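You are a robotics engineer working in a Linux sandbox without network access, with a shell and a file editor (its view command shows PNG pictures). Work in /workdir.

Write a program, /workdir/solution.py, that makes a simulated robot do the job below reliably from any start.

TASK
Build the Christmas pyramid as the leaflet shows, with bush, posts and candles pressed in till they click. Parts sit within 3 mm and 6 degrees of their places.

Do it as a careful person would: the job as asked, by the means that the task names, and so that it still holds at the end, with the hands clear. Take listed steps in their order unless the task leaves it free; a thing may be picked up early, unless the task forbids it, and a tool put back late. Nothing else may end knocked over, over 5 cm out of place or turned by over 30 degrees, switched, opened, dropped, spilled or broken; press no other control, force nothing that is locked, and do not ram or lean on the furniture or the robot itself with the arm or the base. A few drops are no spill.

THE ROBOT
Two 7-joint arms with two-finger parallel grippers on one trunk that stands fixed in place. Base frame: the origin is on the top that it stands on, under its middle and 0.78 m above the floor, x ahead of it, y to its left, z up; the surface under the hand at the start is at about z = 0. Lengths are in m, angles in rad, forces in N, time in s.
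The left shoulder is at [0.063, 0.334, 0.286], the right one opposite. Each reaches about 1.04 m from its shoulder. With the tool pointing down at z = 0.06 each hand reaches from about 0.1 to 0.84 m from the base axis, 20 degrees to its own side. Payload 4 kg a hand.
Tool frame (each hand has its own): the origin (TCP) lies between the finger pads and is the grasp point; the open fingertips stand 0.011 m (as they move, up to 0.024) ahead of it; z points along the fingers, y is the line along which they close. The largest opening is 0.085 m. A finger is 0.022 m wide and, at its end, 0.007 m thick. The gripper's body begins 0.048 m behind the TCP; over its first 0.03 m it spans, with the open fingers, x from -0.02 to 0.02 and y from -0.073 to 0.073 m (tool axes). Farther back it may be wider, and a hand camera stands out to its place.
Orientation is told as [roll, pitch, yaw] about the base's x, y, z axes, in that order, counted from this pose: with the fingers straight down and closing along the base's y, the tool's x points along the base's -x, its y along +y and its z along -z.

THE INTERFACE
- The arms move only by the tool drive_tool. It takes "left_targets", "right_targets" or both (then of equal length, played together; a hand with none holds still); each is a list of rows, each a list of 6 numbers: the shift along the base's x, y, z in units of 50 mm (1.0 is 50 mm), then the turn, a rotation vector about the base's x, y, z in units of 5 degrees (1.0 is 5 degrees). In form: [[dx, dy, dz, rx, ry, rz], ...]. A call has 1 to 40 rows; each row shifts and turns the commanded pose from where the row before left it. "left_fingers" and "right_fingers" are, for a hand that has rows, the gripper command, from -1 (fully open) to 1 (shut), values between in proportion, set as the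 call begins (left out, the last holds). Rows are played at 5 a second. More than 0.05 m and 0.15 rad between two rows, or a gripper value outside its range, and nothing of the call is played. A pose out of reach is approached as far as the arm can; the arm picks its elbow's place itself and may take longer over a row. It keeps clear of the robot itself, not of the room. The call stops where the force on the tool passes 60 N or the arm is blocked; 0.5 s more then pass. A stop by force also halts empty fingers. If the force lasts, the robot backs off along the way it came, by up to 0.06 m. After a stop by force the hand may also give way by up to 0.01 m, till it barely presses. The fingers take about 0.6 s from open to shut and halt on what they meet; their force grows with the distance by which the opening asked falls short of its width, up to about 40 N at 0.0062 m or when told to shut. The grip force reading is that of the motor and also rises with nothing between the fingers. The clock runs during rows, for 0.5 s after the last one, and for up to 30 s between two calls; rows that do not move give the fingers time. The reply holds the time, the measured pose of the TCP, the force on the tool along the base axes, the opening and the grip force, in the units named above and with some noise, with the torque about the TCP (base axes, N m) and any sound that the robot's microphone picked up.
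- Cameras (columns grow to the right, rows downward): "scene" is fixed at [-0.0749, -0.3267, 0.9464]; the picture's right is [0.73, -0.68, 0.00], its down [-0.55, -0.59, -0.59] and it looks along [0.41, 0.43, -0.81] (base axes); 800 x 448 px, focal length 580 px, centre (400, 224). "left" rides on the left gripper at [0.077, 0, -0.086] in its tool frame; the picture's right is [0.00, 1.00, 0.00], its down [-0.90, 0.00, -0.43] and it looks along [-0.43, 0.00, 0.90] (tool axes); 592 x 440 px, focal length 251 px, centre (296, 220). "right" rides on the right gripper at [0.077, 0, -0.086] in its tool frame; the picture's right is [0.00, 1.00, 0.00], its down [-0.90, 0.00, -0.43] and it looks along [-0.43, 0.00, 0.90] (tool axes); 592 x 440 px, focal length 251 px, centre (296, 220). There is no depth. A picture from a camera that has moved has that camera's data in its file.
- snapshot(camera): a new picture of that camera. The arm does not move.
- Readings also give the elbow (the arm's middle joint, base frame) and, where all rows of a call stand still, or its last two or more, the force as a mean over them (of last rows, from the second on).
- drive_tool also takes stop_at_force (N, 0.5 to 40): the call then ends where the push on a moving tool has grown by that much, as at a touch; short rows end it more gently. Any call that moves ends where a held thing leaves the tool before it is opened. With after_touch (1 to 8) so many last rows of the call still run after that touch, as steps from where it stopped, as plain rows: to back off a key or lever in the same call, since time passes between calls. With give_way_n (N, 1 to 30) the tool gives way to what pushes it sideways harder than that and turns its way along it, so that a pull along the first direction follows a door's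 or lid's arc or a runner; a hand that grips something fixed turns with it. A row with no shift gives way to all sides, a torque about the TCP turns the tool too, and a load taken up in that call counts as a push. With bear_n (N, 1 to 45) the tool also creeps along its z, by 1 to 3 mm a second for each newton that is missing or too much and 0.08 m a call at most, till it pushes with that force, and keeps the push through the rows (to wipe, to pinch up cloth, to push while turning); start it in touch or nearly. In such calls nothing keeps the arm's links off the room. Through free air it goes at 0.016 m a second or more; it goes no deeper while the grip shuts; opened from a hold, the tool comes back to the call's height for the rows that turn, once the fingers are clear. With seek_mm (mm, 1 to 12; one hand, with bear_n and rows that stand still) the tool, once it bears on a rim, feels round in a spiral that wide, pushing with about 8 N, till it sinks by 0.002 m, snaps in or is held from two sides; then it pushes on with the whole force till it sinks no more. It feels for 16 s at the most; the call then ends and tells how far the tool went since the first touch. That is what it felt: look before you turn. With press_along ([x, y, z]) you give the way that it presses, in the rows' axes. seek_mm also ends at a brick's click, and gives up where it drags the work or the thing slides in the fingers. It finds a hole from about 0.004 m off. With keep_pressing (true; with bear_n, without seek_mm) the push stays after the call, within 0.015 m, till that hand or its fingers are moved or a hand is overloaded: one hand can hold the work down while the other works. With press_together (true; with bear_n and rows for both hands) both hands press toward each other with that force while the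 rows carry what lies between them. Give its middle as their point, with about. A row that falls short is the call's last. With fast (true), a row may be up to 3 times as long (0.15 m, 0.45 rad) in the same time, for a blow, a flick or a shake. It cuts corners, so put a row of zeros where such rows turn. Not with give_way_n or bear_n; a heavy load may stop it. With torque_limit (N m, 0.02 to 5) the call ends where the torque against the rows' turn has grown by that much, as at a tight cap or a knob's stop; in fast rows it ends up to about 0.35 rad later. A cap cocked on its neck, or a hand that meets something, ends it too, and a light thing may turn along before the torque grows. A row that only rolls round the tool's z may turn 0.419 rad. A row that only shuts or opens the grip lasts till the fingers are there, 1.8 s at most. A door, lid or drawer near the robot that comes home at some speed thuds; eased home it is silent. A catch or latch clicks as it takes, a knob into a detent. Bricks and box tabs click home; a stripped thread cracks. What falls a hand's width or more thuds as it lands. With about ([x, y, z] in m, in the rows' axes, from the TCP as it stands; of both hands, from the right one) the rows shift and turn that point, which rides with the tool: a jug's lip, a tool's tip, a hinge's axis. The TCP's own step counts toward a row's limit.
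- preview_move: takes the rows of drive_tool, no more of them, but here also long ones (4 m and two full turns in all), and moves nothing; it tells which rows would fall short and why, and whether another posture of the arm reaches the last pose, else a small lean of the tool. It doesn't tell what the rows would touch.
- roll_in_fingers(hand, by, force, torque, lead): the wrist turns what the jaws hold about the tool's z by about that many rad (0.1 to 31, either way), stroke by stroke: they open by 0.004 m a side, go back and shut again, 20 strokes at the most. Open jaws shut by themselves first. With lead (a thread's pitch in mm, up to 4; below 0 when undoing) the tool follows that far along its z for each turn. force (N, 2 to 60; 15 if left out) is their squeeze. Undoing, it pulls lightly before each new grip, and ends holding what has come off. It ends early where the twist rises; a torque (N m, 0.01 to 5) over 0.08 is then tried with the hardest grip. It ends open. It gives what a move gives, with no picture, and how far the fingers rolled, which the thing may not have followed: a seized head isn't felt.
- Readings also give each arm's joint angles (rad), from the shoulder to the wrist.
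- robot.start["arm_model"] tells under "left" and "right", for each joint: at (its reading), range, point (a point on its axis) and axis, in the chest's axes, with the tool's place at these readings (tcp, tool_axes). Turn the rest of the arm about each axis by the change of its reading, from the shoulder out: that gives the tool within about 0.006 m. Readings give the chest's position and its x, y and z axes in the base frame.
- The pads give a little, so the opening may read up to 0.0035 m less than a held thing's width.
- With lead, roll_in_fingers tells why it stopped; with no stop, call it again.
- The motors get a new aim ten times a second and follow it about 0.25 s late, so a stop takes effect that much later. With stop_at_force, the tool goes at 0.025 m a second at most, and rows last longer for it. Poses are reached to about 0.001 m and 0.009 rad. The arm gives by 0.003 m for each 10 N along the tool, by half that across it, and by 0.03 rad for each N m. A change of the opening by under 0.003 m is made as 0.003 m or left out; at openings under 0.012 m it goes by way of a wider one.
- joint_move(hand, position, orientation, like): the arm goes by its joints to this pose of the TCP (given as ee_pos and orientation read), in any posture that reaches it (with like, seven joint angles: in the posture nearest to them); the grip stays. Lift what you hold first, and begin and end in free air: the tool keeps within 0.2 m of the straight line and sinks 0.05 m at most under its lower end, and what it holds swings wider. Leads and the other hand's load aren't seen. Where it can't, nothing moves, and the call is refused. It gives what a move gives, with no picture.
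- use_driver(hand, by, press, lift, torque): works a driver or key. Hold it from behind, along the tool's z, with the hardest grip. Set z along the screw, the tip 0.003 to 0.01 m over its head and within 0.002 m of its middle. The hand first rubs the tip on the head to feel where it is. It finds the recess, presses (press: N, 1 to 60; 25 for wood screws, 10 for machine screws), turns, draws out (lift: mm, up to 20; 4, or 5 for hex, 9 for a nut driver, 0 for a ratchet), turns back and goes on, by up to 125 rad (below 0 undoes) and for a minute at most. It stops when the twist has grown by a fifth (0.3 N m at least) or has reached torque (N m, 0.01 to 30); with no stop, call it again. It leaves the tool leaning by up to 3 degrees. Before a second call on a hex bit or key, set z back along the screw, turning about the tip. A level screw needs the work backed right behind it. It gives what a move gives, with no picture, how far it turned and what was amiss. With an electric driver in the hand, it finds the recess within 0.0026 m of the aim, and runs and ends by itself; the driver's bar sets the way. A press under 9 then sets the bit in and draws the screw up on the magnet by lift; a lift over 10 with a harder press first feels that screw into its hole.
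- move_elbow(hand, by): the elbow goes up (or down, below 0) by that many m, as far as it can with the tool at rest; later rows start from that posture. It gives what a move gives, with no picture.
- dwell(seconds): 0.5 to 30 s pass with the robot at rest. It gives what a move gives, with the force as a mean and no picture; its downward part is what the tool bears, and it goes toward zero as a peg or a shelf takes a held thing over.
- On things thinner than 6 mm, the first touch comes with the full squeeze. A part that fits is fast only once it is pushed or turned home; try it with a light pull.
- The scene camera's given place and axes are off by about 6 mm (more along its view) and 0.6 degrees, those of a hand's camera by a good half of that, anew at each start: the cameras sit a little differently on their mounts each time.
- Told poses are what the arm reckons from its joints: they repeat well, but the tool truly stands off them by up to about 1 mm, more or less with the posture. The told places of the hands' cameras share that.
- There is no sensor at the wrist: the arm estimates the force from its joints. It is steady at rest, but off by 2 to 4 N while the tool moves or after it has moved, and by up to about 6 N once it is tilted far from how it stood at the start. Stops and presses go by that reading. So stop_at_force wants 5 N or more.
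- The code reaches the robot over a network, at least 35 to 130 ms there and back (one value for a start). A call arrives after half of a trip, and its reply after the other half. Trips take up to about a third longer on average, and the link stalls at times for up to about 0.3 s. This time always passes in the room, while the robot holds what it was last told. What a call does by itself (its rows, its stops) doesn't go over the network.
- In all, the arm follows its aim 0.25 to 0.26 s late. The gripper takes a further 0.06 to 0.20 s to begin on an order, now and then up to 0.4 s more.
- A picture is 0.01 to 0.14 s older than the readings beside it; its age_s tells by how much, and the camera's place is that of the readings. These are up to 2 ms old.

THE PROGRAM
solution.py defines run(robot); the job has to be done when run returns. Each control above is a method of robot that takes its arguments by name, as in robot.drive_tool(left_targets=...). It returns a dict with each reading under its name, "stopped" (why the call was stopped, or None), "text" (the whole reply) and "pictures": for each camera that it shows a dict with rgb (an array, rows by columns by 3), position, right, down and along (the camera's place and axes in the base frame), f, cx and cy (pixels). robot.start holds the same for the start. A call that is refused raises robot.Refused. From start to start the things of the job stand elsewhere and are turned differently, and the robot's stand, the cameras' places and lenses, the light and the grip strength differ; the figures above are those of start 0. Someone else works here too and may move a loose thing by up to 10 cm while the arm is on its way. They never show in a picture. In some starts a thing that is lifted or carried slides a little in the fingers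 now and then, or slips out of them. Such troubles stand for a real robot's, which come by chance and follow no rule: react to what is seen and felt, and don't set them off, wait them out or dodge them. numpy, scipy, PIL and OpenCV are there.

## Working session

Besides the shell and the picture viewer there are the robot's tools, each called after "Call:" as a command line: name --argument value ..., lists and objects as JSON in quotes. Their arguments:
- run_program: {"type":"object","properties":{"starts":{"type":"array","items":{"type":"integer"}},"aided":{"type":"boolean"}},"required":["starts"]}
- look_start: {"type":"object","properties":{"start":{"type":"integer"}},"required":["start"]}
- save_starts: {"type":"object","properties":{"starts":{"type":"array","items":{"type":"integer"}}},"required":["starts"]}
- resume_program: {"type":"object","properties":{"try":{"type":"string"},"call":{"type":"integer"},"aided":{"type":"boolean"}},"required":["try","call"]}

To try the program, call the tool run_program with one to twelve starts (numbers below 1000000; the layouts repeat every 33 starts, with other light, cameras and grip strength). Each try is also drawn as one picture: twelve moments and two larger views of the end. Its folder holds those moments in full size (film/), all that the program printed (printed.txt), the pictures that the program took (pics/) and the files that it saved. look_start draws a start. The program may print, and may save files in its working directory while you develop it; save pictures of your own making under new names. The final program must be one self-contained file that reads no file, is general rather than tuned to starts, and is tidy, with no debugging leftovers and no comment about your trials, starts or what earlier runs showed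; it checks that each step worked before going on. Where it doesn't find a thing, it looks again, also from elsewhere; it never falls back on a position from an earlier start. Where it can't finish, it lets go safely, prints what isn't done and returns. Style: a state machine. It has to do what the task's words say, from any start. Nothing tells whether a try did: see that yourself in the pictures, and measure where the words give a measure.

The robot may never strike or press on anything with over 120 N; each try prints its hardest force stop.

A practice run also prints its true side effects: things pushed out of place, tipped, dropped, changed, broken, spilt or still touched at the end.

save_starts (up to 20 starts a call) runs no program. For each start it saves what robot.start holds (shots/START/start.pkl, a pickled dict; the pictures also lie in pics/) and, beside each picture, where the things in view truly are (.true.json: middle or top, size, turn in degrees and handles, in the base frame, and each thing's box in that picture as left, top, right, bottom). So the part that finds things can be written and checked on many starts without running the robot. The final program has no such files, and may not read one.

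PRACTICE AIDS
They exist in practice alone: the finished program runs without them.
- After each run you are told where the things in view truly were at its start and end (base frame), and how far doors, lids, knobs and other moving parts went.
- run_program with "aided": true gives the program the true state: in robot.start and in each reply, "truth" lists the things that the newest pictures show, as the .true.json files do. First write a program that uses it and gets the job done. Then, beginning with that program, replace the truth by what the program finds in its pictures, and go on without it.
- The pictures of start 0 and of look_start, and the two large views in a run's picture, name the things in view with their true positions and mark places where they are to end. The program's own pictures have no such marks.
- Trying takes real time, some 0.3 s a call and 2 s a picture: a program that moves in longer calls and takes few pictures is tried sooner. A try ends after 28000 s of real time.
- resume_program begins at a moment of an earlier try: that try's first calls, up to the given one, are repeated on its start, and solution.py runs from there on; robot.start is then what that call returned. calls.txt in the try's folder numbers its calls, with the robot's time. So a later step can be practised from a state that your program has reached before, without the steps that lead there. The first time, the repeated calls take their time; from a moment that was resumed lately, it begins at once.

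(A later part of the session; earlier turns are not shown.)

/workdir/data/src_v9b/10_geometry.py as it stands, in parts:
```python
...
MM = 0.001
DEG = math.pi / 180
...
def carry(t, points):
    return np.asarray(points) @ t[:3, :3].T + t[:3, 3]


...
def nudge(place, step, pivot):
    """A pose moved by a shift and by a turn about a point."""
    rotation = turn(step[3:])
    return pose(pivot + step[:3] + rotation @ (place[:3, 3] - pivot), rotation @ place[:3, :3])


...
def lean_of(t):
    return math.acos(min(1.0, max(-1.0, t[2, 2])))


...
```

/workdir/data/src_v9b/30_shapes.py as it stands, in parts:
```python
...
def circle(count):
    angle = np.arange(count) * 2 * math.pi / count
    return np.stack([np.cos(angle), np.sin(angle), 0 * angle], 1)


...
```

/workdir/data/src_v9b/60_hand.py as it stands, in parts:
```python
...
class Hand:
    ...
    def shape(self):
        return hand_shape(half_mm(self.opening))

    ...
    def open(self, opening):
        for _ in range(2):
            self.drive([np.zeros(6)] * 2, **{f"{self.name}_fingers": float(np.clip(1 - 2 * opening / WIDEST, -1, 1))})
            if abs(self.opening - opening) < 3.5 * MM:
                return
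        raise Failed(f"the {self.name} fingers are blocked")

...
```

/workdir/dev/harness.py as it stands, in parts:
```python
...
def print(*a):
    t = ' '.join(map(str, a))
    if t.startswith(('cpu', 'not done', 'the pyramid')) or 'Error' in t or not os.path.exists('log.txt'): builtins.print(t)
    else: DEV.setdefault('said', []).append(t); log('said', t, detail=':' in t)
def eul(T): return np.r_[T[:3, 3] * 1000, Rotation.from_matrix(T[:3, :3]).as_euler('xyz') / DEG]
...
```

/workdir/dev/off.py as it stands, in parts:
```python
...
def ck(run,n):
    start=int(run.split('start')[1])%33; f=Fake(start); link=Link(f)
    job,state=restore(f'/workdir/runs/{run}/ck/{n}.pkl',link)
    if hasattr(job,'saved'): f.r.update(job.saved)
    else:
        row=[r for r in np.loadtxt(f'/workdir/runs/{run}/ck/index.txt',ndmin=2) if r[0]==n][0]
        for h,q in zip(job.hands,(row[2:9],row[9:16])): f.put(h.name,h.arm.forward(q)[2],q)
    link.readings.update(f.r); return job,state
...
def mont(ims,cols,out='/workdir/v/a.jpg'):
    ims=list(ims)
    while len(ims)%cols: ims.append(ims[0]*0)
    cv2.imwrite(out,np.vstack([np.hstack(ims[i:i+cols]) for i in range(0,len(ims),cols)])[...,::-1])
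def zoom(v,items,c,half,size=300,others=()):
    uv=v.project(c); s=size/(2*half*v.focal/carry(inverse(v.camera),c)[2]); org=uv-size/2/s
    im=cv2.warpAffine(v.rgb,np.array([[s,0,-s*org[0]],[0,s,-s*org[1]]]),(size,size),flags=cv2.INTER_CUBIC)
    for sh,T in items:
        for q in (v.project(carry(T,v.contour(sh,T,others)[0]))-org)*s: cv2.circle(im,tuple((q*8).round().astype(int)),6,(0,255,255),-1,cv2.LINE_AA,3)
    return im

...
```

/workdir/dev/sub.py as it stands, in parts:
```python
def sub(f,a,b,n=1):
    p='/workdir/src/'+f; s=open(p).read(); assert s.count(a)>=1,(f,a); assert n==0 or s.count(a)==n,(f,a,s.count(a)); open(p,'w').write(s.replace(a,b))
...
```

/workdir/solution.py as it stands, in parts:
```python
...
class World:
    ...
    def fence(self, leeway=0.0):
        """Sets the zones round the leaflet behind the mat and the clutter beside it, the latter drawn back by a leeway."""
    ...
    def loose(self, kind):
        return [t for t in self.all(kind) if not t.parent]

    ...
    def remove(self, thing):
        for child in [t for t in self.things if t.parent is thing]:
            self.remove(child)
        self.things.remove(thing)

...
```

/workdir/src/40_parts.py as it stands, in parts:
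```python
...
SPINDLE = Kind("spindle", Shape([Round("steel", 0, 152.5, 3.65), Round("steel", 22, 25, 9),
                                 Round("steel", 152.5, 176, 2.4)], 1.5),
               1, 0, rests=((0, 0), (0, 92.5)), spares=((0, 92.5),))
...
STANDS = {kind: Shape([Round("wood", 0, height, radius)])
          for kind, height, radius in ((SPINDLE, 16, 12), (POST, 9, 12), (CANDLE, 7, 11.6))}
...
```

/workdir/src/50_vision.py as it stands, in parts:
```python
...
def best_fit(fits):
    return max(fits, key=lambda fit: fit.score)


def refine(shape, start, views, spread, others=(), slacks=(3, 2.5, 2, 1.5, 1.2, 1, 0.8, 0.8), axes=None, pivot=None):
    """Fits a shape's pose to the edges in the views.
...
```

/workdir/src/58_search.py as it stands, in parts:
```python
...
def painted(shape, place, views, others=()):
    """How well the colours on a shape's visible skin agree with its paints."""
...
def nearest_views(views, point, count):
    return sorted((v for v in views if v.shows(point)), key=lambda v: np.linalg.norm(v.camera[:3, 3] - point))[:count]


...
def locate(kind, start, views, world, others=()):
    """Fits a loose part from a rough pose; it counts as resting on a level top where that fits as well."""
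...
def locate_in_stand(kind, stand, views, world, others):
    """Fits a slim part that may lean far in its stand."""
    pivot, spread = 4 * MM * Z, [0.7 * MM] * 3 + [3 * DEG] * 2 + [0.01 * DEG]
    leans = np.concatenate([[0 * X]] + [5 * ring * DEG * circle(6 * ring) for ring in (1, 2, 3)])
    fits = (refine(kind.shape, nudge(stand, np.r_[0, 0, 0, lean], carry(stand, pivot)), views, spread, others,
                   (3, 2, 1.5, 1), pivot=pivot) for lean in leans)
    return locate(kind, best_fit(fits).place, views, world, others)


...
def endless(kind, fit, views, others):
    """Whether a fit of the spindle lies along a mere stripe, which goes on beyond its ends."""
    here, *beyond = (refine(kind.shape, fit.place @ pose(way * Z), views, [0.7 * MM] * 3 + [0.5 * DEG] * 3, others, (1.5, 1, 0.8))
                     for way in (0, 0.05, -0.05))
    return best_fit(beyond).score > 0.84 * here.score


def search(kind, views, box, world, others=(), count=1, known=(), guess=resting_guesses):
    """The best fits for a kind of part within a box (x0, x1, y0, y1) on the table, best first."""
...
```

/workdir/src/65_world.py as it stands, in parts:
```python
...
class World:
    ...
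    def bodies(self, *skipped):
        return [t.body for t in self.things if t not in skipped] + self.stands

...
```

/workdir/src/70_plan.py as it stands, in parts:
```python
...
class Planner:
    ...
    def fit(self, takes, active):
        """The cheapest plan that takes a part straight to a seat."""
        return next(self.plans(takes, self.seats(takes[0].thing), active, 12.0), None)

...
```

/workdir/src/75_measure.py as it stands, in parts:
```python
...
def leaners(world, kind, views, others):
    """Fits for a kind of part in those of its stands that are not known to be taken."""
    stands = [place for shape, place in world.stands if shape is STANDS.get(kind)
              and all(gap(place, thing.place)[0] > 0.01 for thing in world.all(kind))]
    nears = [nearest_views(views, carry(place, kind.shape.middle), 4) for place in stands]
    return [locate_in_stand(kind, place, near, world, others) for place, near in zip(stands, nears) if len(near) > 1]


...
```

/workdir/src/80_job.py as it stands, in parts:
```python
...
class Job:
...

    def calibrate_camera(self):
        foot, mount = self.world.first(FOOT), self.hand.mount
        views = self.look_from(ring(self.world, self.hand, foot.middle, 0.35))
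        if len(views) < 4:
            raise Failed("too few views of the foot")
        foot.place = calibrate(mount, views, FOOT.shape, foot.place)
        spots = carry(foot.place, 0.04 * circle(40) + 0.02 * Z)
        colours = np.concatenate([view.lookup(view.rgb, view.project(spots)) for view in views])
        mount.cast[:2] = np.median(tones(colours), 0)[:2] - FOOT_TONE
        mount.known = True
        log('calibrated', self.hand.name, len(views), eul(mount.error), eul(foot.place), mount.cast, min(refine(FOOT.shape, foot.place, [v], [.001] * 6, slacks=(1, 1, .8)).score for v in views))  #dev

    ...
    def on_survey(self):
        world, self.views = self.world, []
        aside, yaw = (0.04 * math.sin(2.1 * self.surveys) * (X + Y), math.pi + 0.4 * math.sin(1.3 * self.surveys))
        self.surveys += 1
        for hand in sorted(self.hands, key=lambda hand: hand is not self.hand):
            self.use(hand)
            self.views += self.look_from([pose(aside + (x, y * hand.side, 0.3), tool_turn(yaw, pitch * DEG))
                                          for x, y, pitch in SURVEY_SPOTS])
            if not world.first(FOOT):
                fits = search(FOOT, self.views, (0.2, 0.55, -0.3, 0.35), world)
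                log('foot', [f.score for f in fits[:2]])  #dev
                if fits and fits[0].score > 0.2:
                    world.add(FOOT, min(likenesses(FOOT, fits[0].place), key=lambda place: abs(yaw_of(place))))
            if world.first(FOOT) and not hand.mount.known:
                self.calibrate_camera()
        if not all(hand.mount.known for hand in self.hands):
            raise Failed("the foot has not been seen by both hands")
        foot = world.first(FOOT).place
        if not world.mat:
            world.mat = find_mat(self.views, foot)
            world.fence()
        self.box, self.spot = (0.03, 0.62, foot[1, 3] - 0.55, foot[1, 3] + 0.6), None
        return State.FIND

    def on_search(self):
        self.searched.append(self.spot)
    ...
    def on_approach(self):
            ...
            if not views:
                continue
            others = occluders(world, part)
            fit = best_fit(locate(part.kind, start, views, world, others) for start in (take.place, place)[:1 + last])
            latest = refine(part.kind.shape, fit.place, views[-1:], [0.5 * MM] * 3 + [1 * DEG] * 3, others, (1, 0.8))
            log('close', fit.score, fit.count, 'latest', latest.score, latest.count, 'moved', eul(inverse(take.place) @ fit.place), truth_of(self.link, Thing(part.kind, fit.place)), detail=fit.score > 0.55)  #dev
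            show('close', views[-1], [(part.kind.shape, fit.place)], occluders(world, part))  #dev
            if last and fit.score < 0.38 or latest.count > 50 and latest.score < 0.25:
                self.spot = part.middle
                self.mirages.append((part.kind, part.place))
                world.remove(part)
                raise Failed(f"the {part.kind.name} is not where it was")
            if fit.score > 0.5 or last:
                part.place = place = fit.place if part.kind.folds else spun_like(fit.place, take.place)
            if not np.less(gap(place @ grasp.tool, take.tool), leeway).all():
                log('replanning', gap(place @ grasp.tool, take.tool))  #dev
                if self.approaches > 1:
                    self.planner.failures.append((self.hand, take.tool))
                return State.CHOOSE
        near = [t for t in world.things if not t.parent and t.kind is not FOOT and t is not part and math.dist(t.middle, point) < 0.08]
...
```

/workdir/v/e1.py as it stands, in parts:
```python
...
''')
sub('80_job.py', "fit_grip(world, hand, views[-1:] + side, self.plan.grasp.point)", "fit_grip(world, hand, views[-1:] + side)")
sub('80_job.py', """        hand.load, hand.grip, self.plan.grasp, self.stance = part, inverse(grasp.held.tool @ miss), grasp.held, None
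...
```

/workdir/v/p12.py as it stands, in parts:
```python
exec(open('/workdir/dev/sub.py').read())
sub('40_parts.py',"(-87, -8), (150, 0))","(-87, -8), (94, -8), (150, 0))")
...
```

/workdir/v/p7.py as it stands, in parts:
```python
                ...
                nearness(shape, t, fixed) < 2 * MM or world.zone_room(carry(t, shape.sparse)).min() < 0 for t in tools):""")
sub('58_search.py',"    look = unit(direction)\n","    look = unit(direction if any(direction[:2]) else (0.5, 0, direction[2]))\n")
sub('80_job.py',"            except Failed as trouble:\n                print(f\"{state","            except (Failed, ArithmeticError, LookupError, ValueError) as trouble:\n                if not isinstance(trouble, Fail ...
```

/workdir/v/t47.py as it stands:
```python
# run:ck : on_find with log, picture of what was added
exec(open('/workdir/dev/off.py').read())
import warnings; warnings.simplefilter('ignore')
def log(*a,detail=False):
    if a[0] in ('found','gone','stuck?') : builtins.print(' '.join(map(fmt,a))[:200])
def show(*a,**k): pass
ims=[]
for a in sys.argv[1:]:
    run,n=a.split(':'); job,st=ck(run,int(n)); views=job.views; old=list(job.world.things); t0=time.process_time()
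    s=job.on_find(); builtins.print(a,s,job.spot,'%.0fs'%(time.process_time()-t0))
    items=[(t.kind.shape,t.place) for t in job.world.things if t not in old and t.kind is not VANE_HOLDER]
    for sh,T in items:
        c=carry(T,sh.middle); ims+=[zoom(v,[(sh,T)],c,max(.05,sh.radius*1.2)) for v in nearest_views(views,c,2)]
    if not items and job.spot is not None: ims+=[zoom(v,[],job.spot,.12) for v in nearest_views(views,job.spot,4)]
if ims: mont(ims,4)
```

View /workdir/v/a.jpg

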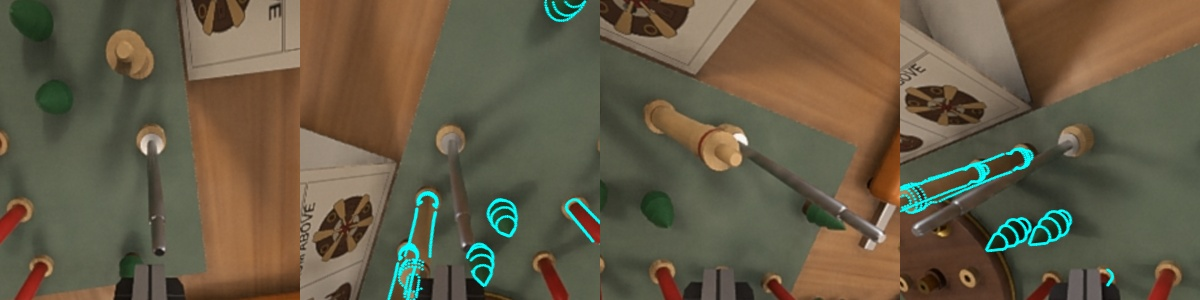

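```bash
cd /workdir && cat > v/t48.py <<'E'
exec(open('/workdir/dev/off.py').read())
import warnings; warnings.simplefilter('ignore')
def log(*a,**k): pass
job,st=ck('035_start309',116); w=job.world; views=job.views; others=w.bodies()
ims=[]
for f in leaners(w,SPINDLE,views,others):
    near=nearest_views(views,carry(f.place,SPINDLE.shape.middle),4)
    builtins.print(f.score,f.count,eul(f.place),painted(SPINDLE.shape,f.place,near,others),[round(refine(SPINDLE.shape,f.place,[v],[.0001]*6,others,(1,.8)).score,2) for v in near])
    ims+=[zoom(v,[(SPINDLE.shape,f.place)],carry(f.place,SPINDLE.shape.middle),.1) for v in near]
mont(ims,4)
E
python3 v/t48.py
```

```text
0.3861383119134365 792.9944786604783 [ 471.37 -328.87    9.33    2.45   -3.84   -8.29] 0.6780087526151618 [np.float64(0.25), np.float64(0.16), np.float64(0.64), np.float64(0.5)]
```

View /workdir/v/a.jpg

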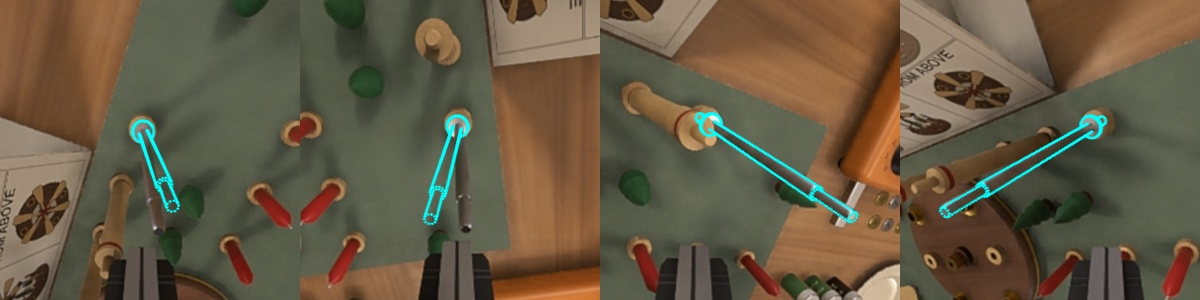

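```bash
cd /workdir && cat > /tmp/e3.py <<'E'
exec(open('/workdir/dev/sub.py').read())
sub('58_search.py','''    leans = np.concatenate([[0 * X]] + [5 * ring * DEG * circle(6 * ring) for ring in (1, 2, 3)])
    fits = (refine(kind.shape, nudge(stand, np.r_[0, 0, 0, lean], carry(stand, pivot)), views, spread, others,
''','''    rings = math.ceil(15 * DEG * kind.shape.radius / (4 * MM))
    leans = np.concatenate([[0 * X]] + [15 * DEG * ring / rings * circle(6 * ring) for ring in range(1, rings + 1)])
    fits = (refine(kind.shape, nudge(stand, np.r_[0, 0, 0, lean], carry(stand, pivot)), views, spread, others,
''')
sub('58_search.py','''    return best_fit(beyond).score > 0.84 * here.score''','''    return lean_of(fit.place) > 45 * DEG and best_fit(beyond).score > 0.84 * here.score''')
E
python3 /tmp/e3.py; ./build.sh dev; python3 v/t47.py 035_start309:116 035_start310:320; ./lg.sh 035_start310 300 360 | head; ./lg.sh 035_start304 | grep -n -i -B6 -A3 'force' | cut -c1-200 | head -40
```

```text
2870 solution.py
found spindle (0.31 0.24) ((542 -128 0 0 0 4))
found spindle (0.39 0.27) ((471 -329 9 3 -4 -11))
found vane holder (0.28 0.26) 
035_start309:116 State.SEARCH [ 0.47 -0.33  0.01] 25s
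found post (0.19 0.17) ((469 -10 9 -1 0 -1))
found post (0.78 0.23) ((483 109 18 -91 83 -10))
found vane holder (0.30 0.29 0.28 0.25) 
035_start310:320 State.CHOOSE None 20s
306/582 DROP post [432.6 109.7 103.4 0.0 0.1 -49.8]
308/585 FAILED ALIGN the post slipped out
320/616 found post (0.19 0.17) ((469 -10 9 -1 0 -1))
320/616 found post (0.77 0.23) ((483 109 18 100 89 -179))
320/616 found vane holder (0.30 0.29 0.28 0.25) 
320/616 PLAN post right seat 0 cost 0.04 0.03 grasp (0 0 109 0 0 0) take (470 -70 118 0 0 -77) 32 put (360 188 138 0 0 -45) 32
354/670 FITTED post 0  askew 0
354/670 said no way to take a post to its place
169-752/1365 DROP vane [485.8 -18.5 223.8 -0.4 1.3 3.1]
170-753/1366   ! drive_tool thud
171-754/1368 FAILED ALIGN the vane slipped out
172-761/1391 found vane (0.71 0.33) ((511 -14 12 -85 -8 75))
173-761/1391 found vane holder (0.49 0.44 0.38) 
174-761/1391 PLAN vane left seat 5 cost 1.18 1.94 grasp (14 -15 34 -44 0 180) take (274 374 35 -12 -10 -49) 29 put (342 -108 228 -1 -6 61) 24
175:769/1414   ! drive_tool the force on the tool passed its limit at 60 N (the readings are from after the stop)
176-779/1432 register 0.44 346.35 [-1.24 -0.79 -0.67 0 0 0.01]
177-779/1432 hub 0.49 1109.01 [361.3 -79.6 182.1 0.3 0.4 -61.5] 
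178-779/1432 grip 0.49 411.82 [0.5 -0.9 -2.1 -3.5 -3.4 0.3] slid 0.59 [-0.8 0.4 -4.4 2.1 -0.6 0.7] was  now 
179-789/1443 register 0.43 347.85 [-1.20 -0.97 -0.54 0 0 0.01]
180-789/1443 hub 0.45 773.65 [361.6 -80.5 181.7 1.6 1.0 -56.7] 
181-789/1443 FITTED vane 5  askew 0
182-789/1443 PLAN vane left seat cost 0.56 0.56 grasp (84 -49 12 -83 -34 -176) take (461 74 72 0 0 112) 0 put (461 74 72 0 0 112) 0
183-797/1455 FLATTEN left (461 74 123 0 1 112) [392.3 109.5 11.1 -84.3 -8.3 -33.7] 
184:799/1462   ! drive_tool the force on the tool changed by as much as was asked
185-808/1486 found vane (0.83 0.25) ((387 96 10 -32 10 -26))
186-808/1486 PLAN vane left seat 2 cost 0.23 1.52 grasp (14 0 41 0 0 180) take (414 107 42 32 -10 154) 24 put (373 -51 230 0 2 -115) 18
187-827/1526 register 0.42 345.30 [-0.84 -0.28 -0.65 0 0 0.01]
```

View /workdir/v/a.jpg

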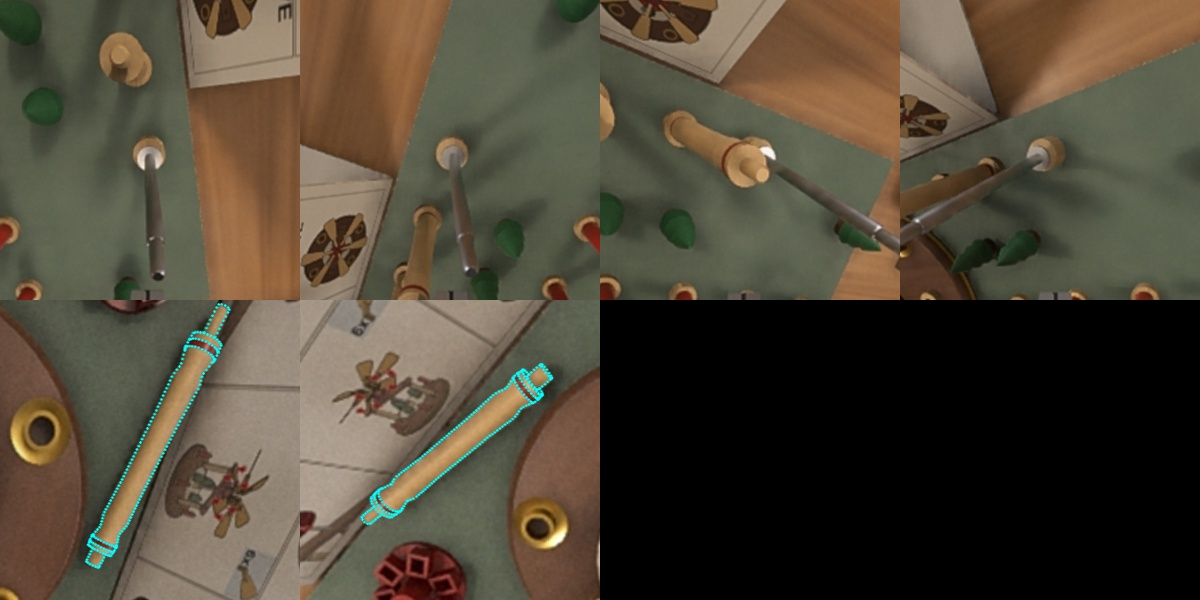

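```bash
cd /workdir && cat > v/t48.py <<'E'
exec(open('/workdir/dev/off.py').read())
import warnings; warnings.simplefilter('ignore')
def log(*a,**k): pass
job,st=ck('035_start309',116); w=job.world; views=job.views; others=w.bodies()
stand=[p for s,p in w.stands if s is STANDS[SPINDLE]][0]; builtins.print(eul(stand),len(views))
kind=SPINDLE; near=nearest_views(views,carry(stand,kind.shape.middle),4)
pivot, spread = 4 * MM * Z, [0.7 * MM] * 3 + [3 * DEG] * 2 + [0.01 * DEG]
leans = np.concatenate([[0 * X]] + [2.5 * DEG * ring * circle(6 * ring) for ring in range(1, 7)])
fits=sorted((refine(kind.shape, nudge(stand, np.r_[0, 0, 0, lean], carry(stand, pivot)), near, spread, others,(3, 2, 1.5, 1), pivot=pivot) for lean in leans),key=lambda f:-f.score)
for f in fits[:6]: builtins.print(round(f.score,2),eul(f.place),locate(kind,f.place,near,w,others).score)
for f in search(kind,views,job.box,w,others)[:4]: builtins.print(round(f.score,2),eul(f.place))
E
python3 v/t48.py
```

```text
[ 470.31 -329.01    8.79    0.03   -0.09   -3.17] 4
0.43 [ 471.56 -328.84    9.8     2.31   -4.25   -3.24] 0.3861383119134365
0.42 [ 470.51 -330.08    9.75   -1.47   -3.03   -3.13] 0.41955986957768393
0.36 [ 470.24 -330.98    9.63   -4.58   -2.62   -3.05] 0.3013417575227345
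0.36 [ 471.47 -330.54    9.21   -3.14   -4.66   -3.01] 0.333708733371447
0.35 [ 471.25 -330.59    8.32   -5.36   -5.58   -2.93] 0.3241741996472428
0.35 [ 471.   -326.36    9.89   10.2    -2.18   -3.38] 0.3043779795418672
0.27 [ 509.09 -261.86   11.99 -107.2    79.01  -17.46]
0.26 [ 508.76 -115.08   20.83  151.53   86.62   61.55]
```

```bash
cd /workdir && cat > /tmp/e4.py <<'E'
exec(open('/workdir/dev/sub.py').read())
sub('80_job.py','''            world.fence()
            self.spot = loose[self.searches % len(loose)].middle
            self.searches += 1
            print(f"no way to take a {kind.name} to its place")
''','''            world.fence()
            self.forget(loose[0])
            self.searches += 1
            print(f"no way to take a {kind.name} to its place")
''')
sub('80_job.py','''                self.spot = part.middle
                self.mirages.append((part.kind, part.place))
                world.remove(part)
                raise''','''                self.forget(part)
                raise''')
sub('80_job.py','''    def calibrate_camera(self):
''','''    def forget(self, part):
        """Strikes a loose part off the list, to be sought anew where it seemed to be."""
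        self.spot = part.middle
        self.mirages.append((part.kind, part.place))
        self.world.remove(part)

    def calibrate_camera(self):
''')
E
python3 /tmp/e4.py; ./build.sh; python3 - <<'E'
import ast,re,collections
s=open('/workdir/solution.py').read(); t=ast.parse(s)
words=collections.Counter(re.findall(r'\w+',s))
for n in ast.walk(t):
    if isinstance(n,(ast.FunctionDef,ast.ClassDef)) and words[n.name]<2 and not n.name.startswith('on_'): print('unused',n.name)
    if isinstance(n,ast.Assign):
        for g in n.targets:
            for m in ast.walk(g):
                k=m.id if isinstance(m,ast.Name) else m.attr if isinstance(m,ast.Attribute) else None
                if k and words[k]<2: print('unused var',k,n.lineno)
    if isinstance(n,ast.FunctionDef):
        st=collections.Counter(m.id for m in ast.walk(n) if isinstance(m,ast.Name) and isinstance(m.ctx,ast.Store)); ld={m.id for m in ast.walk(n) if isinstance(m,ast.Name) and isinstance(m.ctx,ast.Load)}
        for k in st:
            if k not in ld and k!='_': print('unused local',n.name,k)
        for a in n.args.args:
            if a.arg not in ld and a.arg!='self': print('unused arg',n.name,a.arg)
import builtins
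defined={m.id for m in ast.walk(t) if isinstance(m,ast.Name) and isinstance(m.ctx,ast.Store)}|{m.name for m in ast.walk(t) if isinstance(m,(ast.FunctionDef,ast.ClassDef,ast.ExceptHandler))}|{m.arg for m in ast.walk(t) if isinstance(m,ast.arg)}|{(m.asname or m.name) for m in ast.walk(t) if isinstance(m,ast.alias)}|set(dir(builtins))
print('undefined',{m.id for m in ast.walk(t) if isinstance(m,ast.Name)}-defined)
L=s.split('\n'); print(collections.Counter(min(len(l)//5*5,150) for l in L if len(l)>=115))
E
head -5 solution.py
```

```text
2739 solution.py
unused arg flanks spacing
undefined set()
Counter({115: 49, 120: 32, 125: 11, 130: 10, 135: 3})
import enum
import functools
import heapq
import itertools
import math
```

```bash
cd /workdir && cp -r src data/src_v10a && for f in src/*.py; do grep -v '#dev$' $f | awk -v f=$(basename $f) 'length($0)>120{print f": "$0}'; done
```

```text
10_geometry.py:     return [math.atan2(r[2, 1], r[2, 2]), math.atan2(-r[2, 0], math.hypot(r[0, 0], r[1, 0])), math.atan2(r[1, 0], r[0, 0])]
20_arm.py:         for angle, axis, length in zip(joints * self.sign, itertools.cycle((Z, Y)), (0, self.upper, 0, self.fore, 0, self.hand, 0)):
20_arm.py:                 joints = joints + jacobian.T @ np.linalg.solve(jacobian @ jacobian.T + 1e-5 * np.eye(6), difference(now, tool) / left)
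40_parts.py:     + turned("wood", [(16.3, 8.35), (23.5, 6.5), (31, 8.2), (50, 7.4), (92, 7.4), (111.5, 8.1), (117, 6.5), (124.9, 8.35)])
40_parts.py: VANE_HOLDER = Kind("vane holder", Shape([Prism("wood", rect(-8.2, 8.2, -7.4, 7.4), 0, 12, None, rect(-5.2, 5.2, -4.2, 4.2))],
45_gripper.py:                     Prism("pad", [(half + 7, tip - 48), outer, (half + 12, tip - 24), (half + 7, tip - 18)], -8, 8, frame),
58_search.py:     spacing, spins = min(0.3, 9 * MM / shape.radius), np.arange(0, 2 * math.pi / kind.folds, 0.5) if kind.folds else (0,)
58_search.py:     rotations = [turn(Z * yaw) @ turn(Y * lean) @ turn(Z * spin) @ lengthwise for lean in steps(math.pi, spacing) * math.pi
58_search.py:     """A measure for poses near this one: the area in square mm by which its paints outweigh others in a shape's silhouette."""
58_search.py:     kept, flipped = (fit_from(max((place @ slide for slide in slides), key=filled)) for place in (fit.place, fit.place @ kind.flip))
58_search.py:     counted = points[:, 2] > (FOOT_TOP + 2.5 * MM if other is FOOT.shape and points[:, 2].min() > FOOT_TOP - 3 * MM else -1)
58_search.py:     votes = sum(seen * view.paint_at(shape.main_paint, grid) for view, seen in zip(views, shown)) / np.maximum(sum(shown), 2)
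58_search.py:     free = np.min([other.distance(carry(inverse(where), points)) for other, where in [world.mat, *world.bodies()]], 0) > 2 * MM
58_search.py:     here, *beyond = (refine(kind.shape, fit.place @ pose(way * Z), views, [0.7 * MM] * 3 + [0.5 * DEG] * 3, others, (1.5, 1, 0.8))
65_world.py:         """Sets the zones round the leaflet behind the mat and the clutter beside it, the latter drawn back by a leeway."""
65_world.py:                       block(0.44, 0.9, right - 0.6, right - 0.025, 0.075), block(0.1, 0.9, right - 0.6, right - 0.13, 0.16),
65_world.py:         return min(shape.distance(carry(inverse(where), spine)).min() for shape, where in self.zones + self.bodies()) - 0.06
65_world.py:         """The least shift, a little up and then level, that draws a part out from under the fitted ones or the robot."""
65_world.py:             return any(nearness(shape, place, roofs) < by_roofs or self.robot_room(shape, place, []) < by_robot for place in places)
65_world.py:             ways = [(lift, way) for lift, way in ways if nearness(shape, shifted(thing.place, lift * Z + length * way), others) > -1 * MM]
65_world.py:     pairs = itertools.product(clearings(world, hand, start, joints, margin), clearings(world, hand, goal, posture, margin))
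65_world.py:     for yaw, pitch, roll in ((70, 0, 0), (40, 18, 0), (20, 0, 25), (0, -12, 0), (-20, 0, -22), (-50, 15, 0), (-80, 0, 0)):
65_world.py:         if share > 0.6 and hand.arm.best(tool)[1] < math.inf and hand.arm.glide(like, tool) is not None and world.room(hand, tool) > 0.012:
65_world.py:     """Poses, best first, from which the other hand sees a held part and keeps clear of the worker at these tool poses."""
65_world.py:     rim, blockers = carry(world.first(FOOT).place, 0.105 * circle(12) + 0.02 * Z), [(worker.shape, worker.tool), *things]
70_plan.py:     """Grasps that meet a fallen vane's stem aslant; it rolls upright between the fingers, and its blade rises a little."""
70_plan.py:             for grasp in pinch(turn(Z * bearing * DEG) @ (0, -radius, width / 2), width, 8, (way * bearing,), 1.0, (yaw,), 90, False)]
70_plan.py:                 if tool[2, 2] < -0.35 and across < 0.22 and self.world.height(jaws_shape(half_mm(self.grasp.width)), tool) > 1.2 * MM:
70_plan.py:         return all(nearness(shape, shifted(stance.tool, d * away), part) > 0.8 * MM for d in (0, 0.006, 0.013, 0.022, 0.035))
70_plan.py:         way_out = [share * aside for share in np.arange(0, np.linalg.norm(aside), 0.015) / max(np.linalg.norm(aside), MM)]
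70_plan.py:                     cost = 3 * max(0.0, 1 - room / 0.012) ** 2 + 1.5 * max(0.0, 1 - robot / 0.05) + 60 * (8 * MM - slack)
70_plan.py:         spots = carry(place, list(itertools.product(np.arange(-half[0], half[0], 0.02), np.arange(-half[1], half[1], 0.02), [0])))
70_plan.py:         room = np.minimum(room, np.minimum(world.zone_room(spots) - 0.04, 0.12)) - 0.3 * np.maximum(0, 0.24 - spots[:, 0])
70_plan.py:         """For each of the sites to put a part at, the cheapest plan that brings it there; the cheapest of these first."""
70_plan.py:         ways = [(grasp.cost + 0.7 * (hand is not active) + self.jams * bool(grasp.turns_into), Stances(self, hand, grasp, takes),
70_plan.py:                  Stances(self, hand, grasp.held if to_seat else grasp, puts)) for grasp in grasps for hand in self.world.hands]
70_plan.py:         if min(shape.distance(carry(inverse(where), landing)).min() for shape, where in self.world.bodies(take.thing)) < 9 * MM:
70_plan.py:         rest = max(take.thing.kind.rests, key=lambda a: rest_turn(0, *a)[2] @ likenesses(take.thing.kind, take.place)[0][2, :3])
70_plan.py:                 aside = [site for site in self.spare_sites(blocker) if math.dist(site.place[:3, 3], thing.middle) > 0.15]
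70_plan.py:         takes, ways = [self.site_of(thing) for thing in things], (self.flatten, self.regrip, self.right, self.swivel, self.make_room)
75_measure.py:     slid = best_slide([(0, 0), (0, 4), (0, 8), (0, 12), (0, -4), (4, 2), (-4, 2)], (0, 1, -1, 2.2, -2.2, 3.7, -3.7, 5.5, -5.5))
75_measure.py:     starts = [pose(centre[:3, 3], turn(Z * (yaw_of(rotor.place) + angle))) for angle in (steps(period, 9 * DEG) - 0.5) * period]
75_measure.py:     fit = refine(kind.shape, rest, views, [1.2 * MM] * 3 + [lean] * 2 + [2.5 * DEG], occluders(world, thing), pivot=0 * Z)
75_measure.py:     return best_fit(refine(thing.kind.shape, shifted(rest, rise * Z), views, [3 * MM] * 3 + [8 * DEG] * 3, occluders(world, thing))
75_measure.py:     """Whether a fit is neither a part that may still be in its seat nor one that has often proved false from near by."""
75_measure.py:     if any(overlap(kind.shape, fit.place, *t.body) for t in doubted if not strong or gap(fit.place, t.place)[0] < 6 * MM):
80_job.py:         return max(self.link.readings["t"] / MOST_SECONDS, len(self.mishaps) / MOST_MISHAPS, self.detours / MOST_DETOURS)
80_job.py:         near = [t for t in world.things if not t.parent and t.kind is not FOOT and t is not part and math.dist(t.middle, point) < 0.08]
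80_job.py:         angle, centre, tool = -self.askew() - math.copysign(PLAY, self.askew()), rotor.place[:3, 3], rotor.place @ put.tool
```

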